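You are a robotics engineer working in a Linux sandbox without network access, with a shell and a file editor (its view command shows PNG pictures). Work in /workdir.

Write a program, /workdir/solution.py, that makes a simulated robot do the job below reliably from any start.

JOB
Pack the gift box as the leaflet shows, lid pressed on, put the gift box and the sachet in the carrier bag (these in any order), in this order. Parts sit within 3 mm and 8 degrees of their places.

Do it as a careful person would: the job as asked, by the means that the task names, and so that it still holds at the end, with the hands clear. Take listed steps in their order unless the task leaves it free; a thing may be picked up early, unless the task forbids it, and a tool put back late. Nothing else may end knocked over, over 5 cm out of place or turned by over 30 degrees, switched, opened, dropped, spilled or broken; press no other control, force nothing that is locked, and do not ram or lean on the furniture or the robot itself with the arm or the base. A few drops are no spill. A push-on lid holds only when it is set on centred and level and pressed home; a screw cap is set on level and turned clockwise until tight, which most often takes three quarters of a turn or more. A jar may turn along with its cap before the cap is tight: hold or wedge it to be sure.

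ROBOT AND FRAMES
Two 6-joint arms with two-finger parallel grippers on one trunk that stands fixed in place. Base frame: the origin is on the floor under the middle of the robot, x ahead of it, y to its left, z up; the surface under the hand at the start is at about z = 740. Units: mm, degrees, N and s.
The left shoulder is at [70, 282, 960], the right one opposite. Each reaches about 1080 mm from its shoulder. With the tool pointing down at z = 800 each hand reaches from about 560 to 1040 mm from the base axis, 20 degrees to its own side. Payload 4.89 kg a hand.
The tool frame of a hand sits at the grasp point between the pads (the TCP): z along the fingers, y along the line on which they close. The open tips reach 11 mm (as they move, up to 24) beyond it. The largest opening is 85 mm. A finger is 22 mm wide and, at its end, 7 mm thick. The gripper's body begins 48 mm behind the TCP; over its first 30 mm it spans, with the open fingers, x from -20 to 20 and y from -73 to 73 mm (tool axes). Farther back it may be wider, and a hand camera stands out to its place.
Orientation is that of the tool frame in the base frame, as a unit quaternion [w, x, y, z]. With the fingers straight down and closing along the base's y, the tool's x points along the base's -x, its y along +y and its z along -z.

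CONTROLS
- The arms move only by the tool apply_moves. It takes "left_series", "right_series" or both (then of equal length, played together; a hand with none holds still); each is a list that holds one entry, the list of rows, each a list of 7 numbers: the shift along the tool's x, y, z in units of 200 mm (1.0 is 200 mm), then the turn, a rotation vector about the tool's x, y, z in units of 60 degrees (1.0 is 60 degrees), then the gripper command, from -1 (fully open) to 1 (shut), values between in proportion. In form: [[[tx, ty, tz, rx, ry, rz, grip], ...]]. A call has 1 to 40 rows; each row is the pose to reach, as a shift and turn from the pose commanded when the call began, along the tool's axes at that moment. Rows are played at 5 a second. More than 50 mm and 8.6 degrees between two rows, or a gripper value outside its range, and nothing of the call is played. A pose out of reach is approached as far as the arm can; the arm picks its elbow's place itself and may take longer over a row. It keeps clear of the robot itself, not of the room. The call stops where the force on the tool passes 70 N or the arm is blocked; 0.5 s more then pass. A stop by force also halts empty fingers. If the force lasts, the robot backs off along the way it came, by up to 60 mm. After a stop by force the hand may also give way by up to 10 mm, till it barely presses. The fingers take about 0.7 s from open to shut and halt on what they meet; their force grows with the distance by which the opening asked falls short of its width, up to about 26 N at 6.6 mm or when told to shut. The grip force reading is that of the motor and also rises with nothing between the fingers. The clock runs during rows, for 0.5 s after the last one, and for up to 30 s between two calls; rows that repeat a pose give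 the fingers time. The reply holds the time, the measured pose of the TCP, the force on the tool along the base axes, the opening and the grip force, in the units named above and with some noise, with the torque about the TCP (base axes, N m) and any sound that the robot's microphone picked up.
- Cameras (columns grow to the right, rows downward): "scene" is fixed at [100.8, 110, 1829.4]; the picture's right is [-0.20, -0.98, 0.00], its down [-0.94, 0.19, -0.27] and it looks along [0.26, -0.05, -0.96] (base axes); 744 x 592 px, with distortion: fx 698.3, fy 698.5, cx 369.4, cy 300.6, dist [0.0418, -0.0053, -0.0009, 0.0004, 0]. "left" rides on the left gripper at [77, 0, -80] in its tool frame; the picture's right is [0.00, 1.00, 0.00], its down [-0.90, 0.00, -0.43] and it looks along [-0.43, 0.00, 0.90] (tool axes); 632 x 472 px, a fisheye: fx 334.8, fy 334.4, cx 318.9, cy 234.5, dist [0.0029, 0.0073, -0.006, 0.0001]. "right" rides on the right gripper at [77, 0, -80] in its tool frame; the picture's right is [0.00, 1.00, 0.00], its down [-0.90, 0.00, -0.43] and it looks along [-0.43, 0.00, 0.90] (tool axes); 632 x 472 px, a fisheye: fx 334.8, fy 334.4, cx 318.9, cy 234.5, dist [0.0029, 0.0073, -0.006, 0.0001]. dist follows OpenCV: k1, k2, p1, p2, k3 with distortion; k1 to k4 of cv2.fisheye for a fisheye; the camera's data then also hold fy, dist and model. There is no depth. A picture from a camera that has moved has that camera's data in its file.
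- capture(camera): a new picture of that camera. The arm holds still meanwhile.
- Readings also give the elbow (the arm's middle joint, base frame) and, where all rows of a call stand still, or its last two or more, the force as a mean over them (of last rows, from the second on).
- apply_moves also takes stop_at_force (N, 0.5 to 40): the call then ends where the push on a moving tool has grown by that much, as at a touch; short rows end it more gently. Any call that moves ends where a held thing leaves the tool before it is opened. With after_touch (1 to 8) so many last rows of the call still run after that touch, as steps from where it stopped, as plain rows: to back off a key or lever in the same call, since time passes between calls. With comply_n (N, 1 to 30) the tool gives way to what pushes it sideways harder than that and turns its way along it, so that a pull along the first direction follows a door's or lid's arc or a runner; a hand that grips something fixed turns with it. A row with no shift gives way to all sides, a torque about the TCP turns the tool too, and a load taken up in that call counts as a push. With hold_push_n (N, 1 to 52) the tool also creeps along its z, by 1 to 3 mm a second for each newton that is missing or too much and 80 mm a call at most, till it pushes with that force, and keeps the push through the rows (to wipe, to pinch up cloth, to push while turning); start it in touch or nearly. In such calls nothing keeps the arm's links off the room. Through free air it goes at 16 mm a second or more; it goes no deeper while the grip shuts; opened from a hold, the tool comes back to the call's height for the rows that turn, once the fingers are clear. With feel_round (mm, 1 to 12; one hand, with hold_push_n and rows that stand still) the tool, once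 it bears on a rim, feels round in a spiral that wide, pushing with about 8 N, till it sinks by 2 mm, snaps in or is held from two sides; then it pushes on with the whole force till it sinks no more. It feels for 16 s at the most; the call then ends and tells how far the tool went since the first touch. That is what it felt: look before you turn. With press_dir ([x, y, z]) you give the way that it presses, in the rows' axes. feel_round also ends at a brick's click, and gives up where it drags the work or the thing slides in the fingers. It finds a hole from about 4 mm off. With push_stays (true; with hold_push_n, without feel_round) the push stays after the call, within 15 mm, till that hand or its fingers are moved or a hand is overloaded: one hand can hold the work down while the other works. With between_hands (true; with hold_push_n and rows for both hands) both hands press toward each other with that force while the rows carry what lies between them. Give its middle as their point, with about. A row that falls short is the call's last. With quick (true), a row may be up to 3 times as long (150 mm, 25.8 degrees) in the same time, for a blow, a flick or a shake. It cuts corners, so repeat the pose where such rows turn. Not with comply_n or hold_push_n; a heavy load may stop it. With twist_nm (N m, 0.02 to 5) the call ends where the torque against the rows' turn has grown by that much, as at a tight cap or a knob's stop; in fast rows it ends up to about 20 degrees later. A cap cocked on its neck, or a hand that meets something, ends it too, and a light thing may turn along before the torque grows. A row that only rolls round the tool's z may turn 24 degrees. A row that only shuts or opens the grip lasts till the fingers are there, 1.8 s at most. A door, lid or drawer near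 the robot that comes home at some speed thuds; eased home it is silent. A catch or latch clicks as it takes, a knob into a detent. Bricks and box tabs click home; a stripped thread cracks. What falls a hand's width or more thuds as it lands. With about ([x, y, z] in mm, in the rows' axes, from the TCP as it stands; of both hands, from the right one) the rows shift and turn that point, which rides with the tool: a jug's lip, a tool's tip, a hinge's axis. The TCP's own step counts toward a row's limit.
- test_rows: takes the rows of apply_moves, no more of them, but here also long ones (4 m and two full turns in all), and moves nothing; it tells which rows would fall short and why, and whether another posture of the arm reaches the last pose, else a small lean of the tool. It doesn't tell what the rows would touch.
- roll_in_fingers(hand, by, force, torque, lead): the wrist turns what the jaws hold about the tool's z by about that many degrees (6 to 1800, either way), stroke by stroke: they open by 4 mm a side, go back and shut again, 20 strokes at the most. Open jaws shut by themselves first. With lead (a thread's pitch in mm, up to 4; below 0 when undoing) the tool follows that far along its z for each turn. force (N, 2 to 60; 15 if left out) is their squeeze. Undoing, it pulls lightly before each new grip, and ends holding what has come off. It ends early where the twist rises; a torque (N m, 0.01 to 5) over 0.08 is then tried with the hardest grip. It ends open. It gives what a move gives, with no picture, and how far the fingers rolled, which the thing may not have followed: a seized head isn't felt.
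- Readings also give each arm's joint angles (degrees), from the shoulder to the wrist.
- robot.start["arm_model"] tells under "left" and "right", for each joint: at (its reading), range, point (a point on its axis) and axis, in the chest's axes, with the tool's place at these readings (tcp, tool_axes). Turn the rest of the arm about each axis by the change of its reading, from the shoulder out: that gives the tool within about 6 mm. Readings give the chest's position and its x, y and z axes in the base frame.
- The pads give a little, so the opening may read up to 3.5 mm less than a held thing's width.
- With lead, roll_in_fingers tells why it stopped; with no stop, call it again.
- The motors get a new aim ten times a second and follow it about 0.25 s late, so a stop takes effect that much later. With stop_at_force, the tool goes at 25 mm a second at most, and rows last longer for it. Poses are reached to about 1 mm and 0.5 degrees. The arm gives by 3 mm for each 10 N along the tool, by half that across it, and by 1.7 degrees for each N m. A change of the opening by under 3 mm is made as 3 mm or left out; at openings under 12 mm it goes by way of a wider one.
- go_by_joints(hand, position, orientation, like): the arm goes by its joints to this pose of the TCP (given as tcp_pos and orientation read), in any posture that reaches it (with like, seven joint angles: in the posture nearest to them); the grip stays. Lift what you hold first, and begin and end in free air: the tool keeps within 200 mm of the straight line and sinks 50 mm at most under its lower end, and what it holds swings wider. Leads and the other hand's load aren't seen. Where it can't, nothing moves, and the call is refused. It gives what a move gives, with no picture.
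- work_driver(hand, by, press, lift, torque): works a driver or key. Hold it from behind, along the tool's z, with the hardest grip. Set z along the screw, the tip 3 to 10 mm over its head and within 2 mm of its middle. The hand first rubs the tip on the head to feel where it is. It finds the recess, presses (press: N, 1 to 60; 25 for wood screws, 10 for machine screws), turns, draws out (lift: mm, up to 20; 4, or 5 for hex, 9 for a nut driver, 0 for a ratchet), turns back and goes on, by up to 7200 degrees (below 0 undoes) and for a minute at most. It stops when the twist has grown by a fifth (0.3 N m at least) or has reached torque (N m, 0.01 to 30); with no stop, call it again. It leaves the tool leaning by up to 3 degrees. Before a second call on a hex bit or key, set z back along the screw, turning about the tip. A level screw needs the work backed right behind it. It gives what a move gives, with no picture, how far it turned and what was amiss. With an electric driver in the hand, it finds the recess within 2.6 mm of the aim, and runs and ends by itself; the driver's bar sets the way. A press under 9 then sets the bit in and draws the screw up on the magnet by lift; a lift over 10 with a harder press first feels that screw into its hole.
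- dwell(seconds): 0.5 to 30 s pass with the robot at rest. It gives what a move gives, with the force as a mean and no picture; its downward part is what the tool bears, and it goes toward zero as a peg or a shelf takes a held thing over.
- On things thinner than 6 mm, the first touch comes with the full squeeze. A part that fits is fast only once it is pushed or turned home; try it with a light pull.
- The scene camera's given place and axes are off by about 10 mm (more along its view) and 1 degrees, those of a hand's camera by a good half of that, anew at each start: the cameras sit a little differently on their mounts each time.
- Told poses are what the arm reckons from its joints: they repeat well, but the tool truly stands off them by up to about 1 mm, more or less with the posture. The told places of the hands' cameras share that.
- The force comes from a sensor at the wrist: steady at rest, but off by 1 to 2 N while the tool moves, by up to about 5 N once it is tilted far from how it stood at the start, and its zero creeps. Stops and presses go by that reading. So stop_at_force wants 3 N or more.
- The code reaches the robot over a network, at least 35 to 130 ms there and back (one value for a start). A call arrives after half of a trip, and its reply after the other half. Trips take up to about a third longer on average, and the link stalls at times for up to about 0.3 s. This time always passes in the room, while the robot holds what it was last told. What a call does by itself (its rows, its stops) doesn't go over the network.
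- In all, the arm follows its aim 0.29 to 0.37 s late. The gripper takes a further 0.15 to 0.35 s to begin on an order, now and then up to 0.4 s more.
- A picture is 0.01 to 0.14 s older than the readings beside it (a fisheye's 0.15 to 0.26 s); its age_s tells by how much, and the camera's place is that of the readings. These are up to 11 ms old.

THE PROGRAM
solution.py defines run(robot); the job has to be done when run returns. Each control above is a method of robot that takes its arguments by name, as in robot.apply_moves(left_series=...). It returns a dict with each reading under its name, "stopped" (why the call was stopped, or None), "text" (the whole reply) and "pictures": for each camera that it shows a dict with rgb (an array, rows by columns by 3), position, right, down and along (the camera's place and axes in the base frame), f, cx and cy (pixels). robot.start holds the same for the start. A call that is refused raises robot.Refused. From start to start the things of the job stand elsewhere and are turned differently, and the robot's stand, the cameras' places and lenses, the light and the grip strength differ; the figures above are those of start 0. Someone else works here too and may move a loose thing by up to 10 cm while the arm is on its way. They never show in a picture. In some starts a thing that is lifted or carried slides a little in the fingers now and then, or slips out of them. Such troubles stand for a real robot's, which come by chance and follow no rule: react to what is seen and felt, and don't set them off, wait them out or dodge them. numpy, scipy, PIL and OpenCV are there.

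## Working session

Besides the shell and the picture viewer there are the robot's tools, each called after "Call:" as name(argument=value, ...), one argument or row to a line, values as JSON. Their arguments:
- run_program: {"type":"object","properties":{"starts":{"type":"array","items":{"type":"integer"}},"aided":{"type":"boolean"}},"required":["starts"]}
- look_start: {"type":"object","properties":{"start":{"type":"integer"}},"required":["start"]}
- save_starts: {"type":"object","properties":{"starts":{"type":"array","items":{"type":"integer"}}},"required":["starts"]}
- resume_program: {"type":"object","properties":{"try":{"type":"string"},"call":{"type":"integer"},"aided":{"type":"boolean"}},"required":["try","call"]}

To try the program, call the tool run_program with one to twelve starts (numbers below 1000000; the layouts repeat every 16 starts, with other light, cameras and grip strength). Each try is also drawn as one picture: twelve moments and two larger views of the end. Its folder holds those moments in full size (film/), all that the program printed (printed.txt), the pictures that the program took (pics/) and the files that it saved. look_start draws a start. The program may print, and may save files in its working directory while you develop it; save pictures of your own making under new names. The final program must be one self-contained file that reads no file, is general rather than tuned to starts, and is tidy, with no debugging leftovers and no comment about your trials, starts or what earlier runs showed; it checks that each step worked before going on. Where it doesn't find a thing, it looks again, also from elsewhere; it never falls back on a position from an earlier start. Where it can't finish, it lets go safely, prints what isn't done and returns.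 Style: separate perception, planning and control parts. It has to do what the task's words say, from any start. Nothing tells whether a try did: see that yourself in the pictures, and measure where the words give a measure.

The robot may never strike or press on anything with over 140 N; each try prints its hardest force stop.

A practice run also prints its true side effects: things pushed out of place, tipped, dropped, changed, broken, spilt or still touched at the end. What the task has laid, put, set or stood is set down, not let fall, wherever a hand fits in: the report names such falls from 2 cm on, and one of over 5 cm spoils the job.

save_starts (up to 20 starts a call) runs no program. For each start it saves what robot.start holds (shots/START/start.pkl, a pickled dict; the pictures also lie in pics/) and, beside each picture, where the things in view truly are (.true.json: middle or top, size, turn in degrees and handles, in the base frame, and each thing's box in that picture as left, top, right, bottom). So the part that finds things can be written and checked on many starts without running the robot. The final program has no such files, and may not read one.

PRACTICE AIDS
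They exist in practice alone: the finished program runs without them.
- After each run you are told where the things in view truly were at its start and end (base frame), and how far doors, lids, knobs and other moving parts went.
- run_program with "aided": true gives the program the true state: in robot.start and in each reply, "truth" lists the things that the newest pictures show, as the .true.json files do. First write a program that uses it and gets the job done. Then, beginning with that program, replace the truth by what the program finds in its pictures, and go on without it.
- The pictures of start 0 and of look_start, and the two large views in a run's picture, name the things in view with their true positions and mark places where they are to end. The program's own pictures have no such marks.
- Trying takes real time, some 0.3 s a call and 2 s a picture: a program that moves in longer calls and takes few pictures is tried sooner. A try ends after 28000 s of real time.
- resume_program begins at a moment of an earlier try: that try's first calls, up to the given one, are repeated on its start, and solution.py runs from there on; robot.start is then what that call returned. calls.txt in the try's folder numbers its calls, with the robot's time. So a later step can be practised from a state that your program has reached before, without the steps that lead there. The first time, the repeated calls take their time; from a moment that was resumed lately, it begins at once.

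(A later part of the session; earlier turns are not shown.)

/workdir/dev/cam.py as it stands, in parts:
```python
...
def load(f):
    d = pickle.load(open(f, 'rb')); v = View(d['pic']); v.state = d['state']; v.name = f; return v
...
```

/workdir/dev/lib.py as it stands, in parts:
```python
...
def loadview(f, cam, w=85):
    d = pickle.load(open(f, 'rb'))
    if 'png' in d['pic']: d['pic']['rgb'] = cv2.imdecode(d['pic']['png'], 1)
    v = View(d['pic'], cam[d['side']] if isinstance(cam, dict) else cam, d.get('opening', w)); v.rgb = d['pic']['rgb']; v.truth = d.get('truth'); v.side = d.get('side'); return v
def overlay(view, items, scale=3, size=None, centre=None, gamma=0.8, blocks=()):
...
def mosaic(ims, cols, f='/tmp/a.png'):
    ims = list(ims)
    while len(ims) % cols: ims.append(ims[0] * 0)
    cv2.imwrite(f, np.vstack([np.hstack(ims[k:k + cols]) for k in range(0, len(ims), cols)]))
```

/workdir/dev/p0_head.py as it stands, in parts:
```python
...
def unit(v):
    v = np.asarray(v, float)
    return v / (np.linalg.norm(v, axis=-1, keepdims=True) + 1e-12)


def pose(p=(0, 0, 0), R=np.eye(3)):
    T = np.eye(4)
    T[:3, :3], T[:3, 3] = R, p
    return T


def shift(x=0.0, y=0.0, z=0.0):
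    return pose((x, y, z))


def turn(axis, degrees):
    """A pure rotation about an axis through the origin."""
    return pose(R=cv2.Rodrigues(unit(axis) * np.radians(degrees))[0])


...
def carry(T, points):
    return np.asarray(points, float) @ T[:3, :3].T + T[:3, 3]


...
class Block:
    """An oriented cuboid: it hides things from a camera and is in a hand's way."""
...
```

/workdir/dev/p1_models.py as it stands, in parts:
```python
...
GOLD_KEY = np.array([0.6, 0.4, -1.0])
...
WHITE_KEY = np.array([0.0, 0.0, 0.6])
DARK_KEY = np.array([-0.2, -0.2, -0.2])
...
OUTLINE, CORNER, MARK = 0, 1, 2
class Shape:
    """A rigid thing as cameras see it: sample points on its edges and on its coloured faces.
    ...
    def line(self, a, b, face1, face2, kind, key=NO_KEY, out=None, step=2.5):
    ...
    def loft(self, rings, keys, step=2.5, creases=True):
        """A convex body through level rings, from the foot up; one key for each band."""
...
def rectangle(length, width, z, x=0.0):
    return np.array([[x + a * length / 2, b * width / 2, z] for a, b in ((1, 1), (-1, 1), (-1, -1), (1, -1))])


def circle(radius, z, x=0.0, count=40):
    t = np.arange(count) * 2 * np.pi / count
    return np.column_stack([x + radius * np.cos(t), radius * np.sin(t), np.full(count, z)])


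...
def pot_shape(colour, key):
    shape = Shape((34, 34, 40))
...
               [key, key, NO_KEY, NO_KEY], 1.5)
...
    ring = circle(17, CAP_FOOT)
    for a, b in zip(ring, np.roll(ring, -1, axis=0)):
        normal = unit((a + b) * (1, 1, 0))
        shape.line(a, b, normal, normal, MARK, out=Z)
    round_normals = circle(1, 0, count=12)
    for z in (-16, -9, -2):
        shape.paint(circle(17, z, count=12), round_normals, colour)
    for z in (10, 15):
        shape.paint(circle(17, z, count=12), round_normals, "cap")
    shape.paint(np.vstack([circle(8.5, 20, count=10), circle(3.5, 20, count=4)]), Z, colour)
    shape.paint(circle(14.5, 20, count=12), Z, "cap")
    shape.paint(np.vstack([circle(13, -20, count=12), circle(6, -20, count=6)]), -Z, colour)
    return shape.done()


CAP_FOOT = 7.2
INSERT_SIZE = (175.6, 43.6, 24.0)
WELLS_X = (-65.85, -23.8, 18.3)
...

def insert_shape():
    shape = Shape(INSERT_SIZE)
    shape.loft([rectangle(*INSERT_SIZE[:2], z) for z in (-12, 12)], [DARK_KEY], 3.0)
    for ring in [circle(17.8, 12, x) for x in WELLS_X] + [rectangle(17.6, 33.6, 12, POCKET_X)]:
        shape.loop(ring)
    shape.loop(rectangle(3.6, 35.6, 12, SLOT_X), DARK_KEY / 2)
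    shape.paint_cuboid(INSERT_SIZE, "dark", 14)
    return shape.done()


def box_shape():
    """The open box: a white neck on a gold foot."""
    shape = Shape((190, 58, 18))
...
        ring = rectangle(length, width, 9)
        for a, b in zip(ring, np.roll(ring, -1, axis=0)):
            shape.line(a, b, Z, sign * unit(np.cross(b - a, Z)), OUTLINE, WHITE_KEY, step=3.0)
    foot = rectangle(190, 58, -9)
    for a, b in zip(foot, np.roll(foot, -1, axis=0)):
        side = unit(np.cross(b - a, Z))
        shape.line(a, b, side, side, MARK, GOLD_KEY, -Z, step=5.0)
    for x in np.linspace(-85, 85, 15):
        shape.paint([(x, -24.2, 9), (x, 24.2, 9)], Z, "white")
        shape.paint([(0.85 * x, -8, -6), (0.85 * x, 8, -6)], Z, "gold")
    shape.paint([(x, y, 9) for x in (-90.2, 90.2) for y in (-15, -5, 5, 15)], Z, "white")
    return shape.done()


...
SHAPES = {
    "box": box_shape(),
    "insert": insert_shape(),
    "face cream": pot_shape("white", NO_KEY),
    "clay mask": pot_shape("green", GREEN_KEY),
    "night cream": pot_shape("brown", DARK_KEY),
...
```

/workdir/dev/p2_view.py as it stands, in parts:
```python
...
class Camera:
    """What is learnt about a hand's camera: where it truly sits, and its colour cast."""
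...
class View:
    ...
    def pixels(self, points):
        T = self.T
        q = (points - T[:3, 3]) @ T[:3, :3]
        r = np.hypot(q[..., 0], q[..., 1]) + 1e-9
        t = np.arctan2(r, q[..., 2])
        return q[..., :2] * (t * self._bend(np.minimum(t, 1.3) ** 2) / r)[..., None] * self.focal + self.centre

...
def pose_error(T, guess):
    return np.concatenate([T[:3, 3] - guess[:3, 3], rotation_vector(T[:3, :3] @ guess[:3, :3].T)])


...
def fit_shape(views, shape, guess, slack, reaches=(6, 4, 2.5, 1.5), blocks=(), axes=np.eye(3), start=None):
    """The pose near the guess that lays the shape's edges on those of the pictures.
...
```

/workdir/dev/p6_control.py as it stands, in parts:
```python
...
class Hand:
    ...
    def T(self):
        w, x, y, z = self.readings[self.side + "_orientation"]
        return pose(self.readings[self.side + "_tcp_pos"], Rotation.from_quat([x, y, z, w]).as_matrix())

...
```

View /tmp/a.png

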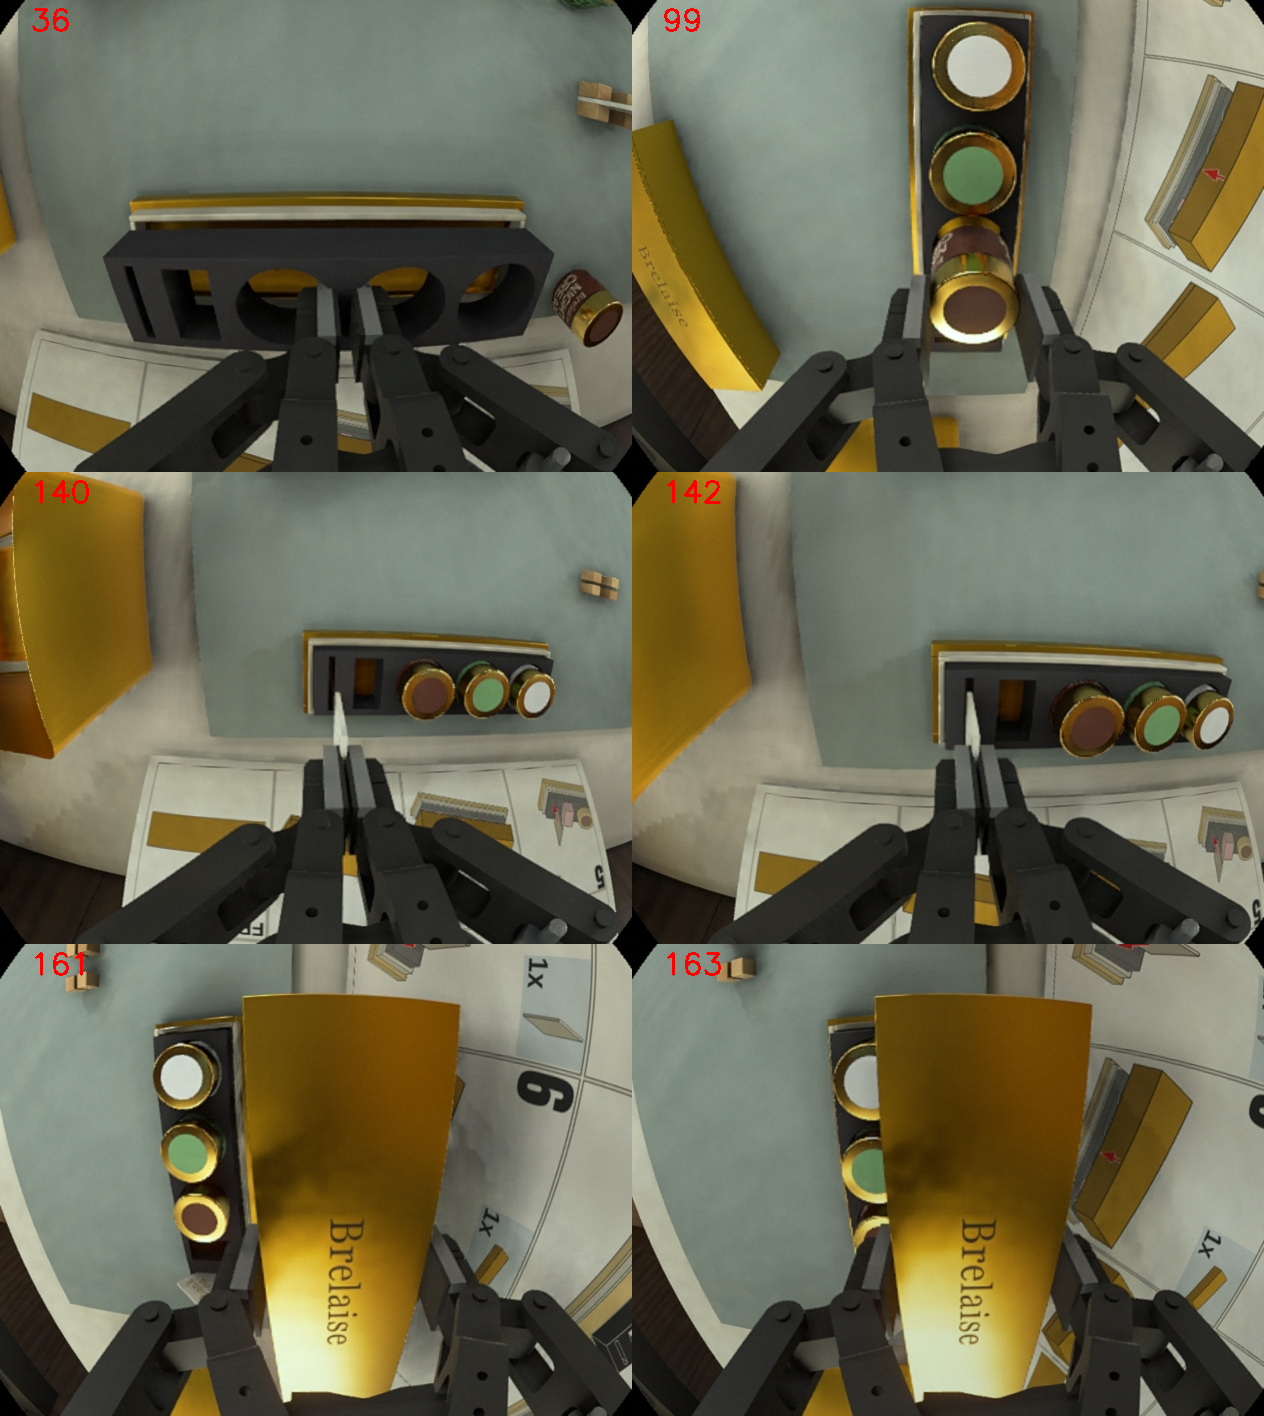

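```bash
cd /workdir; python3 - <<'EOF'
s=open('dev/p1_models.py').read()
s=s.replace('''def insert_shape():
    shape = Shape(INSERT_SIZE)
    shape.loft([rectangle(*INSERT_SIZE[:2], z) for z in (-12, 12)], [DARK_KEY], 3.0)
''','''def insert_shape(seated=False):
    """The insert; seated in the box it shows only its top."""
    shape = Shape(INSERT_SIZE)
    top = rectangle(*INSERT_SIZE[:2], 12)
    if seated:
        for a, b, side in sides_of(top):
            shape.line(a, b, Z, side, CORNER, DARK_KEY)
    else:
        shape.loft([top - 24 * Z, top], [DARK_KEY], 3.0)
''')
s=s.replace('''        ring = rectangle(length, width, 9)
        for a, b in zip(ring, np.roll(ring, -1, axis=0)):
            shape.line(a, b, Z, sign * unit(np.cross(b - a, Z)), OUTLINE, WHITE_KEY, step=3.0)
    foot = rectangle(190, 58, -9)
    for a, b in zip(foot, np.roll(foot, -1, axis=0)):
        side = unit(np.cross(b - a, Z))
        shape.line(a, b, side, side, MARK, GOLD_KEY, -Z, step=5.0)
''','''        for a, b, side in sides_of(rectangle(length, width, 9)):
            shape.line(a, b, Z, sign * side, OUTLINE, WHITE_KEY, step=3.0)
    for a, b, side in sides_of(rectangle(183.4, 51.4, LEDGE)):
        shape.line(a, b, side, side, MARK, WHITE_KEY, -Z, step=5.0)
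    for a, b, side in sides_of(rectangle(189.8, 57.6, -8.7)):
        shape.line(a, b, side, side, MARK, GOLD_KEY, -Z, step=5.0)
''')
s=s.replace('''def circle(''','''def sides_of(ring):
    """Start, end and outward normal of each side of a level polygon."""
    return [(a, b, unit(np.cross(b - a, Z))) for a, b in zip(ring, np.roll(ring, -1, axis=0))]


def circle(''')
s=s.replace('''    ring = circle(17, CAP_FOOT)
    for a, b in zip(ring, np.roll(ring, -1, axis=0)):
        normal = unit((a + b) * (1, 1, 0))
        shape.line(a, b, normal, normal, MARK, out=Z)
''','''    for a, b, side in sides_of(circle(17, CAP_FOOT)):
        shape.line(a, b, side, side, MARK, out=Z)
''')
s=s.replace('CAP_FOOT = 7.2','CAP_FOOT = 7.2\nLEDGE = -3.0')
s=s.replace('''    "insert": insert_shape(),
''','''    "insert": insert_shape(),
    "seated insert": insert_shape(seated=True),
''')
open('dev/p1_models.py','w').write(s)
EOF
cat > /tmp/t.py <<'EOF'
import sys; sys.path.insert(0,'/workdir/dev')
from lib import *
d='runs/004_start14/'
W,cl,cr=pickle.load(open(d+'state.pkl','rb')); cams={'left':Camera(cl,margin=2),'right':Camera(cr,margin=2)}
B=pose((591.8,-42.9,754.7))@turn(Z,-88.1)
v=loadview(d+'v036.pkl',cams)
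im=v.rgb[185:245,120:230]; a=cv2.resize(im[...,::-1],None,fx=6,fy=6,interpolation=cv2.INTER_CUBIC)
f=fit_shape([v],SHAPES['box'],B,[3,3,1,.3,.3,2],blocks=[Block(B@shift(z=28),np.array([88,22,12.]))]); B=f.T
for z,y in [(9,22.5),(9,25.7),(-3,25.7),(-3,29),(-9,29)]:
    for x in np.arange(60,92,4.):
        for sg in (1,-1):
            uv=(v.pixels(carry(B,[x,sg*y,z]))-(120,185)+.5)*6
            cv2.circle(a,(int(uv[0]),int(uv[1])),1,(0,0,255),-1)
ims=[a[:316,:632]]
for n,placed in [(43,0),(55,0),(57,0),(64,1),(76,1),(78,1),(85,2),(97,2),(99,2),(106,3),(118,3),(120,3),(127,3),(140,3),(142,3),(149,3),(161,3)]:
    v=loadview(d+'v%03d.pkl'%n,cams)
    I=B@shift(z=7)
    bl=[Block(I@shift(x,0,8),np.array([16,16,20.])) for x in WELLS_X[:placed]]
    if n in(55,57,76,78,97,99): bl.append(Block(v.tool@shift(z=30),np.array([17,17,20.])))
    if n==161: bl.append(Block(v.tool@shift(-10,z=20),np.array([95,29,21.])))
    f=fit_shape([v],SHAPES['box'],B,[3,3,1,.3,.3,2],blocks=bl+[Block(I,np.array([86.5,20.5,11]))])
    g=fit_shape([v],SHAPES['seated insert'],f.T@shift(z=7),[.7,.7,.3,.2,.2,.4],(3,2,1.5),blocks=bl)
    print(n,'box',pose_error(f.T,B),round(f.support,2),f.count,'ins',pose_error(g.T,B@shift(z=7)),round(g.support,2),g.count)
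    if n in(78,142,161): ims.append(overlay(v,[(SHAPES['box'],f.T),(SHAPES['seated insert'],g.T)],2,(632,316),blocks=bl))
mosaic(ims,2)
EOF
python3 /tmp/t.py
```

```text
43 box [ 0.12 -0.32 -0.15 -0.01 -0.02  0.07] 0.72 136 ins [ 0.81 -0.47  0.19 -0.04 -0.02  0.08] 0.95 349
55 box [ 1.64 -0.33  0.11 -0.01 -0.01  0.73] 0.57 80 ins [ 1.42 -0.77  0.23 -0.05 -0.02  0.36] 0.84 154
57 box [ 1.64 -0.44  0.2   0.   -0.02  0.56] 0.7 85 ins [ 1.07 -1.01  0.33 -0.02 -0.03  0.4 ] 0.91 175
64 box [ 1.49 -0.79  0.22 -0.   -0.01  0.65] 0.46 159 ins [ 1.13 -1.57  0.42  0.   -0.03  0.15] 0.79 320
76 box [ 0.74 -0.98 -0.07 -0.    0.    0.19] 0.78 77 ins [ 1.11 -1.14 -0.05  0.01  0.01  0.13] 0.64 84
78 box [ 1.18 -0.72  0.27 -0.01 -0.    0.53] 0.68 77 ins [ 0.8  -1.15  0.37 -0.06 -0.02  0.35] 0.83 154
85 box [ 1.27 -0.67  0.4  -0.   -0.    0.64] 0.51 139 ins [ 0.96 -1.24  0.57 -0.02 -0.03  0.44] 0.76 261
97 box [ 0.29 -0.59 -0.1  -0.    0.    0.17] 0.83 109 ins [ 0.41 -0.82 -0.04  0.01  0.    0.37] 0.74 138
99 box [ 0.73 -0.93  0.08  0.01 -0.    0.1 ] 0.7 95 ins [ 0.4  -1.5   0.17 -0.03 -0.01 -0.02] 0.64 114
106 box [ 0.53 -1.13 -0.09  0.01  0.    0.13] 0.65 141 ins [ 0.51 -1.55  0.03 -0.01 -0.01  0.3 ] 0.75 250
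118 box [ 1.32 -1.06 -0.29  0.02  0.   -0.24] 0.91 83 ins [ 1.84 -0.87 -0.25 -0.01  0.01 -0.3 ] 0.88 167
120 box [ 1.56  0.83 -0.49  0.03 -0.   -0.26] 0.72 90 ins [ 2.13 -0.32 -0.56  0.09  0.01 -0.26] 0.85 128
127 box [ 1.39 -0.76 -0.19  0.06  0.01 -0.15] 0.76 160 ins [ 1.77 -0.65 -0.15  0.02  0.02 -0.4 ] 0.82 214
140 box [ 2.91 -0.84  0.08  0.    0.   -0.3 ] 0.56 91 ins [ 1.84 -0.62  0.01  0.01 -0.01 -0.45] 0.86 175
142 box [ 2.62 -0.63  0.04  0.02  0.01 -0.97] 0.67 90 ins [ 2.27 -0.4   0.01  0.    0.01 -0.93] 0.6 151
149 box [ 0.87 -0.75 -0.06 -0.    0.    0.04] 0.57 62 ins [ 1.29 -0.56 -0.04 -0.01  0.01 -0.03] 0.6 175
161 box [ 2.04 -0.74 -0.04  0.    0.01 -0.28] 0.86 49 ins [ 1.82 -0.42 -0.02 -0.02  0.01 -0.38] 0.67 109
```

View /tmp/a.png

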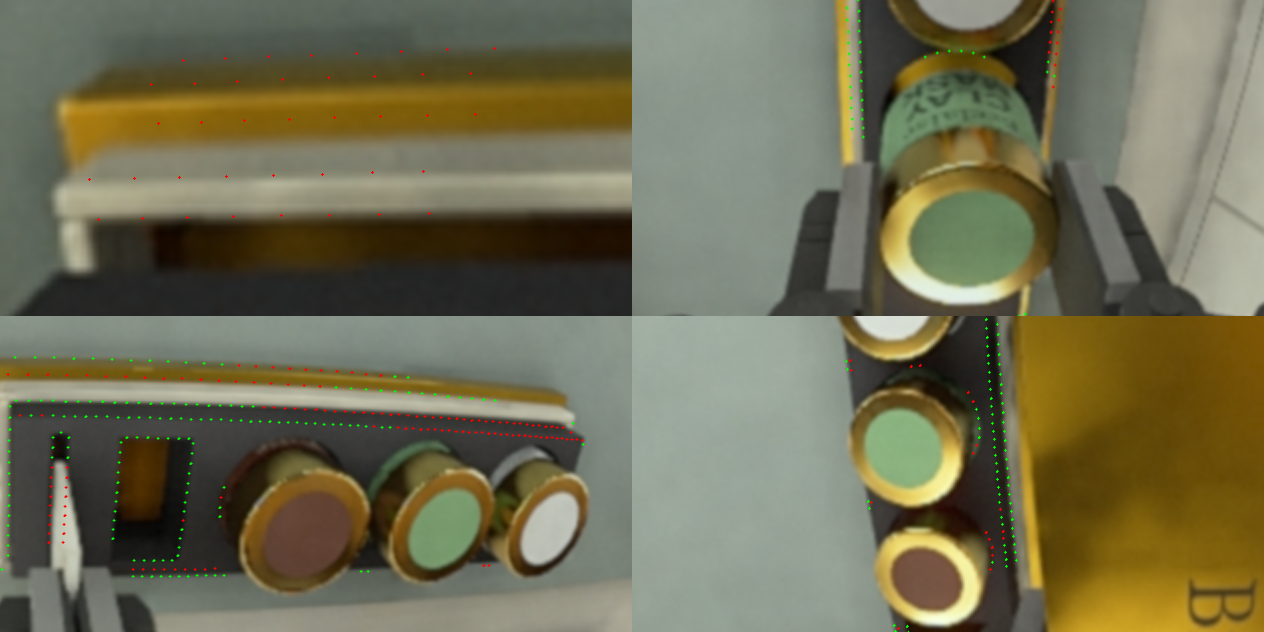

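```bash
cd /workdir; ls; ls dev runs; wc -l dev/*.py
```

```text
dev
pics
runs
shots
solution.py
start0
dev:
base.py
cal6.pkl
cam.py
dbg.py
fix6L.npy
fix6R.npy
lib.py
mech.py
p0_head.py
p1_models.py
p2_view.py
p6_control.py

runs:
002_start2
003_start6
004_start14
   45 dev/base.py
   56 dev/cam.py
   31 dev/dbg.py
   32 dev/lib.py
   78 dev/mech.py
  144 dev/p0_head.py
  226 dev/p1_models.py
  208 dev/p2_view.py
   99 dev/p6_control.py
  919 total
```

```bash
cd /workdir; cat dev/p0_head.py dev/p1_models.py
```

```text
"""Packs the gift box as its leaflet shows and puts the box and the sachet into the carrier bag.

The file has five parts: geometry, models of the things, perception, planning, control, and the
job that strings them together. Units are mm, degrees and N; a pose is a 4 x 4 matrix.
"""
import itertools
from dataclasses import dataclass, field

import cv2
import numpy as np
from scipy import ndimage
from scipy.spatial import ConvexHull
from scipy.spatial.transform import Rotation


class Trouble(Exception):
    """A step did not work out; the job looks again and tries once more."""


# ======================================================================================
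# Geometry
# ======================================================================================

X, Y, Z = np.eye(3)


def unit(v):
    v = np.asarray(v, float)
    return v / (np.linalg.norm(v, axis=-1, keepdims=True) + 1e-12)


def pose(p=(0, 0, 0), R=np.eye(3)):
    T = np.eye(4)
    T[:3, :3], T[:3, 3] = R, p
    return T


def shift(x=0.0, y=0.0, z=0.0):
    return pose((x, y, z))


def turn(axis, degrees):
    """A pure rotation about an axis through the origin."""
    return pose(R=cv2.Rodrigues(unit(axis) * np.radians(degrees))[0])


def twist(v):
    """The pose for three shifts and a rotation vector."""
    return pose(v[:3], cv2.Rodrigues(np.radians(np.asarray(v[3:6], float)))[0])


def rotation_vector(R):
    return Rotation.from_matrix(R[:3, :3]).as_rotvec(degrees=True)


def inverse(T):
    return pose(-T[:3, :3].T @ T[:3, 3], T[:3, :3].T)


def carry(T, points):
    return np.asarray(points, float) @ T[:3, :3].T + T[:3, 3]


def angle(a, b):
    return float(np.degrees(np.arccos(np.clip(unit(a) @ unit(b), -1, 1))))


def wrap(degrees, period=360):
    return (degrees + period / 2) % period - period / 2


def heading(v):
    return float(np.degrees(np.arctan2(v[1], v[0])))


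def apart(A, B):
    """Distance and angle between two poses."""
    return (float(np.linalg.norm(A[:3, 3] - B[:3, 3])),
            float(np.linalg.norm(rotation_vector(A[:3, :3].T @ B[:3, :3]))))


def levelled(T):
    """The pose with its z axis turned upright by the shortest way."""
    return pose(T[:3, 3], turn(np.cross(T[:3, 2], Z) + 1e-9 * X, angle(T[:3, 2], Z))[:3, :3] @ T[:3, :3])


def tool_down(p, yaw=0.0, pitch=0.0):
    """A tool pose with the fingers down; at yaw 0 the camera is on the robot's side."""
    return pose(p) @ turn(Z, yaw) @ turn(Y, 180 + pitch)


def lean_and_yaw(T):
    """A tool's orientation as its lean from straight down (a rotation vector) and its yaw."""
    lean = unit(np.cross(-Z, T[:3, 2])) * angle(-Z, T[:3, 2])
    return lean, heading(-(twist([0, 0, 0, *-lean]) @ T)[:3, 0])


def orientation_path(start, end, spin=None):
    """Orientations between two tool poses as a function of 0..1, and the degrees on the way.

    Of the two ways round the vertical, the one nearer to spin is taken.
    """
    (lean0, yaw0), (lean1, yaw1) = lean_and_yaw(start), lean_and_yaw(end)
    yawing = (spin or 0) + wrap(yaw1 - yaw0 - (spin or 0))

    def between(s):
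        return (twist([0, 0, 0, *(lean0 + s * (lean1 - lean0))]) @ tool_down((0, 0, 0), yaw0 + s * yawing))[:3, :3]

    return between, abs(yawing) + np.linalg.norm(lean1 - lean0)


@dataclass
class Block:
    """An oriented cuboid: it hides things from a camera and is in a hand's way."""
    T: np.ndarray
    half: np.ndarray

    def moved(self, T):
        return Block(T @ self.T, self.half)

    def distance(self, points):
        """Signed distance of points from the block."""
        q = np.abs((points - self.T[:3, 3]) @ self.T[:3, :3]) - self.half
        return np.linalg.norm(np.maximum(q, 0), axis=-1) + np.minimum(q.max(axis=-1), 0)

    def hides(self, eye, points, margin):
        """Which of the points lie in or behind the block, seen from the eye."""
        origin = (eye - self.T[:3, 3]) @ self.T[:3, :3]
        way = (points - eye) @ self.T[:3, :3] + 1e-9
        a, b = (-self.half - margin - origin) / way, (self.half + margin - origin) / way
        enter, leave = np.minimum(a, b).max(axis=-1), np.maximum(a, b).min(axis=-1)
        return (enter < leave) & (enter < 1) & (leave > 0)

    def skin(self, step):
        """Points all over the surface."""
        axes = [np.linspace(-h, h, int(np.ceil(2 * h / step)) + 1) for h in self.half]
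        grid = np.stack(np.meshgrid(*axes), -1).reshape(-1, 3)
        return carry(self.T, grid[np.isclose(np.abs(grid), self.half).any(axis=1)])


def block(low, high):
    low, high = np.asarray(low, float), np.asarray(high, float)
    return Block(pose((low + high) / 2), np.abs(high - low) / 2)


# ======================================================================================
# Models: the gripper and the things of the job
# ======================================================================================

CAMERA_MOUNT = shift(76.9, 0, -79.85) @ turn(Y, -25.46) @ turn(Z, 90)
WIDEST = 85.0


def tip_reach(opening):
    """How far the finger tips stand beyond the TCP; they swing forward as they shut."""
    return float(np.sqrt(57.5 ** 2 - (opening / 2 - 5.7) ** 2) - 33.0)


def bar(a, b, half_x, half_thickness):
    """A link of the finger mechanism between two points given as (y, z)."""
    a, b = np.array([0, *a], float), np.array([0, *b], float)
    along = unit(b - a)
    frame = pose((a + b) / 2, np.column_stack([X, np.cross(along, X), along]))
    return Block(frame, np.array([half_x, half_thickness, np.linalg.norm(b - a) / 2 + half_thickness]))


def finger_blocks(opening):
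    """The two fingers and their links in the tool frame, the pads first."""
    y, tip = opening / 2, tip_reach(opening)
    inner, outer = (y + 7.5, tip - 44.5), (y + 25.5, tip - 51.0)
    knuckle = (62.0 - max(0.0, 44.0 - opening) * 0.14, -66.0 - opening * 0.25)
    parts = [block((-11, y, tip - 38), (11, y + 7.5, tip)),
             block((-7, y + 7.5, tip - 38), (7, y + 14, tip - 11)),
             bar(inner, outer, 13.5, 6.5), bar(inner, (13.2, -77.5), 19.5, 6.5), bar(outer, knuckle, 13.5, 6.5),
             bar(knuckle, (30.6, -83.5), 13.5, 6.5)]
    return [side for part in parts for side in (part, part.moved(turn(Z, 180)))]


PALM = [block((-30, -38, -92), (30, 38, -64)), block((-40, -40, -190), (40, 40, -92))]
CAMERA_HOUSING = [Block(CAMERA_MOUNT @ shift(z=-16), np.array([18.0, 18.0, 18.0]))]

# Colour keys: weights on white-balanced RGB that are higher on a thing than around it.
GOLD_KEY = np.array([0.6, 0.4, -1.0])
PINK_KEY = np.array([1.0, -1.0, 0.0])
COPPER_KEY = np.array([1.0, -0.5, -0.5])
GREEN_KEY = np.array([-0.4, 1.0, -0.6])
WHITE_KEY = np.array([0.0, 0.0, 0.6])
DARK_KEY = np.array([-0.2, -0.2, -0.2])
NO_KEY = np.zeros(3)

OUTLINE, CORNER, MARK = 0, 1, 2


class Shape:
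    """A rigid thing as cameras see it: sample points on its edges and on its coloured faces.

    An OUTLINE edge shows only against the background, a CORNER also between two faces in view,
    and a MARK wherever its face is in view.
    """

    def __init__(self, size):
        self.size = np.array(size, float)
        self.edge_rows, self.face_rows, self.corners = [], [], []

    def line(self, a, b, face1, face2, kind, key=NO_KEY, out=None, step=2.5):
        a, b = np.asarray(a, float), np.asarray(b, float)
        length = np.linalg.norm(b - a)
        count = max(1, int(length / step))
        out = unit(np.add(face1, face2)) if out is None else out
        for k in range(count):
            self.edge_rows.append([*(a + (b - a) * (k + 0.5) / count), *unit(b - a),
                                   *face1, *face2, *out, *key, kind])

    def loop(self, ring, key=NO_KEY, face=Z):
        """A closed line on a flat face; the key is higher inside."""
        for a, b in zip(ring, np.roll(ring, -1, axis=0)):
            self.line(a, b, face, face, MARK, key, unit(np.cross(b - a, face)))

    def loft(self, rings, keys, step=2.5, creases=True):
        """A convex body through level rings, from the foot up; one key for each band."""
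        rings = np.array(rings, float)
        self.corners += list(rings.reshape(-1, 3))
        after = np.roll(rings, -1, axis=1)
        sides = unit(np.cross(after[1:] - rings[:-1], rings[1:] - after[:-1]))
        bands = [np.tile(-Z, (rings.shape[1], 1)), *sides, np.tile(Z, (rings.shape[1], 1))]
        for level, ring in enumerate(rings):
            key = keys[min(level, len(keys) - 1)]
            for k, point in enumerate(ring):
                edges = [(after[level, k], bands[level][k], bands[level + 1][k])]
                if level < len(sides):
                    edges.append((rings[level + 1, k], sides[level, k - 1], sides[level, k]))
                for end, face1, face2 in edges:
                    kind = CORNER if creases and face1 @ face2 < 0.5 else OUTLINE
                    self.line(point, end, face1, face2, kind, key, step=step)

    def paint(self, points, normals, colour):
        """Sample points that show the given colour class."""
        points = np.asarray(points, float)
        for point, normal in zip(points, np.broadcast_to(normals, points.shape)):
            self.face_rows.append([*point, *normal, COLOURS.index(colour)])

    def paint_cuboid(self, size, colour, step):
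        half = np.array(size) / 2
        for axis, sign in itertools.product(range(3), (-1, 1)):
            spans = [[sign * h] if k == axis else np.linspace(-h + 2.5, h - 2.5, int(2 * h / step) + 2)
                     for k, h in enumerate(half)]
            if np.delete(half, axis).min() > 2.5:
                self.paint(list(itertools.product(*spans)), sign * np.eye(3)[axis], colour)

    def done(self):
        rows = np.array(self.edge_rows)
        self.at, self.along, self.face1, self.face2, self.out, self.key = np.split(rows[:, :18], 6, axis=1)
        self.kind = rows[:, 18].astype(int)
        self.paints = np.array(self.face_rows).reshape(-1, 7)
        self.corners = np.array(self.corners) if self.corners else block(-self.size / 2, self.size / 2).skin(1e3)
        return self


COLOURS = ["gold", "pink", "green", "brown", "white", "dark", "copper", "cap"]


def rectangle(length, width, z, x=0.0):
    return np.array([[x + a * length / 2, b * width / 2, z] for a, b in ((1, 1), (-1, 1), (-1, -1), (1, -1))])


def sides_of(ring):
    """Start, end and outward normal of each side of a level polygon."""
    return [(a, b, unit(np.cross(b - a, Z))) for a, b in zip(ring, np.roll(ring, -1, axis=0))]


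def circle(radius, z, x=0.0, count=40):
    t = np.arange(count) * 2 * np.pi / count
    return np.column_stack([x + radius * np.cos(t), radius * np.sin(t), np.full(count, z)])


def cuboid_shape(size, key, colour, step, rounding=0.0, creases=True):
    shape = Shape(size)
    length, width, height = np.array(size) - rounding
    shape.loft([rectangle(length, width, z) for z in (-height / 2, height / 2)], [key], step, creases)
    shape.paint_cuboid(size, colour, 4 * step)
    return shape.done()


def pot_shape(colour, key):
    shape = Shape((34, 34, 40))
    shape.loft([circle(15.6, -19.8), circle(17, -18.4), circle(16.95, CAP_FOOT), circle(16.8, 18.6), circle(15.6, 19.8)],
               [key, key, NO_KEY, NO_KEY], 1.5)
    shape.loop(circle(11.55, 20))
    for a, b, side in sides_of(circle(17, CAP_FOOT)):
        shape.line(a, b, side, side, MARK, out=Z)
    round_normals = circle(1, 0, count=12)
    for z in (-16, -9, -2):
        shape.paint(circle(17, z, count=12), round_normals, colour)
    for z in (10, 15):
        shape.paint(circle(17, z, count=12), round_normals, "cap")
    shape.paint(np.vstack([circle(8.5, 20, count=10), circle(3.5, 20, count=4)]), Z, colour)
    shape.paint(circle(14.5, 20, count=12), Z, "cap")
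    shape.paint(np.vstack([circle(13, -20, count=12), circle(6, -20, count=6)]), -Z, colour)
    return shape.done()


CAP_FOOT = 7.2
LEDGE = -3.0
INSERT_SIZE = (175.6, 43.6, 24.0)
WELLS_X = (-65.85, -23.8, 18.3)
POCKET_X, SLOT_X = 54.0, 77.0


def insert_shape(seated=False):
    """The insert; seated in the box it shows only its top."""
    shape = Shape(INSERT_SIZE)
    top = rectangle(*INSERT_SIZE[:2], 12)
    if seated:
        for a, b, side in sides_of(top):
            shape.line(a, b, Z, side, CORNER, DARK_KEY)
    else:
        shape.loft([top - 24 * Z, top], [DARK_KEY], 3.0)
    for ring in [circle(17.8, 12, x) for x in WELLS_X] + [rectangle(17.6, 33.6, 12, POCKET_X)]:
        shape.loop(ring)
    shape.loop(rectangle(3.6, 35.6, 12, SLOT_X), DARK_KEY / 2)
    shape.paint_cuboid(INSERT_SIZE, "dark", 14)
    return shape.done()


def box_shape():
    """The open box: a white neck on a gold foot."""
    shape = Shape((190, 58, 18))
    for length, width, sign in ((183.4, 51.4, 1), (177.2, 45.0, -1)):
        for a, b, side in sides_of(rectangle(length, width, 9)):
            shape.line(a, b, Z, sign * side, OUTLINE, WHITE_KEY, step=3.0)
    for a, b, side in sides_of(rectangle(183.4, 51.4, LEDGE)):
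        shape.line(a, b, side, side, MARK, WHITE_KEY, -Z, step=5.0)
    for a, b, side in sides_of(rectangle(189.8, 57.6, -8.7)):
        shape.line(a, b, side, side, MARK, GOLD_KEY, -Z, step=5.0)
    for x in np.linspace(-85, 85, 15):
        shape.paint([(x, -24.2, 9), (x, 24.2, 9)], Z, "white")
        shape.paint([(0.85 * x, -8, -6), (0.85 * x, 8, -6)], Z, "gold")
    shape.paint([(x, y, 9) for x in (-90.2, 90.2) for y in (-15, -5, 5, 15)], Z, "white")
    return shape.done()


def sachet_shape():
    """A stand-up pouch: a rounded foot that tapers to a flat seam."""
    shape = Shape((82, 34, 95))
    t = (np.arange(28) + 0.5) * 2 * np.pi / 28
    section = np.column_stack([np.sign(f(t)) * np.abs(f(t)) ** 0.55 for f in (np.cos, np.sin)])
    rings = [np.column_stack([section * (a, b), np.full(len(t), z)]) for z, a, b in SACHET_RINGS]
    shape.loft(rings, [COPPER_KEY], 3.0, creases=False)
    for lower, upper in zip(rings, rings[1:]):
        middle = ((lower + upper) / 2)[::2]
        shape.paint(middle, unit(middle * (0.2, 1, 0)) + 0.15 * Z, "copper")
    shape.paint(rings[0][::2] * (0.7, 0.6, 1), -Z, "copper")
    return shape.done()


SACHET_RINGS = [(-47.5, 35, 15.8), (-35, 37.4, 16.9), (-18, 38.8, 15.8), (5, 39.9, 11), (28, 40.6, 5.6), (47.5, 41, 1)]

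SHAPES = {
    "box": box_shape(),
    "insert": insert_shape(),
    "seated insert": insert_shape(seated=True),
    "face cream": pot_shape("white", NO_KEY),
    "clay mask": pot_shape("green", GREEN_KEY),
    "night cream": pot_shape("brown", DARK_KEY),
    "soap": cuboid_shape((16, 32, 40), PINK_KEY, "pink", 1.5, rounding=0.6),
    "tag": cuboid_shape((34, 2, 40), WHITE_KEY, "white", 1.2, creases=False),
    "lid": cuboid_shape((190, 58, 41), GOLD_KEY, "gold", 3.5, rounding=0.2),
    "sachet": sachet_shape(),
}
```

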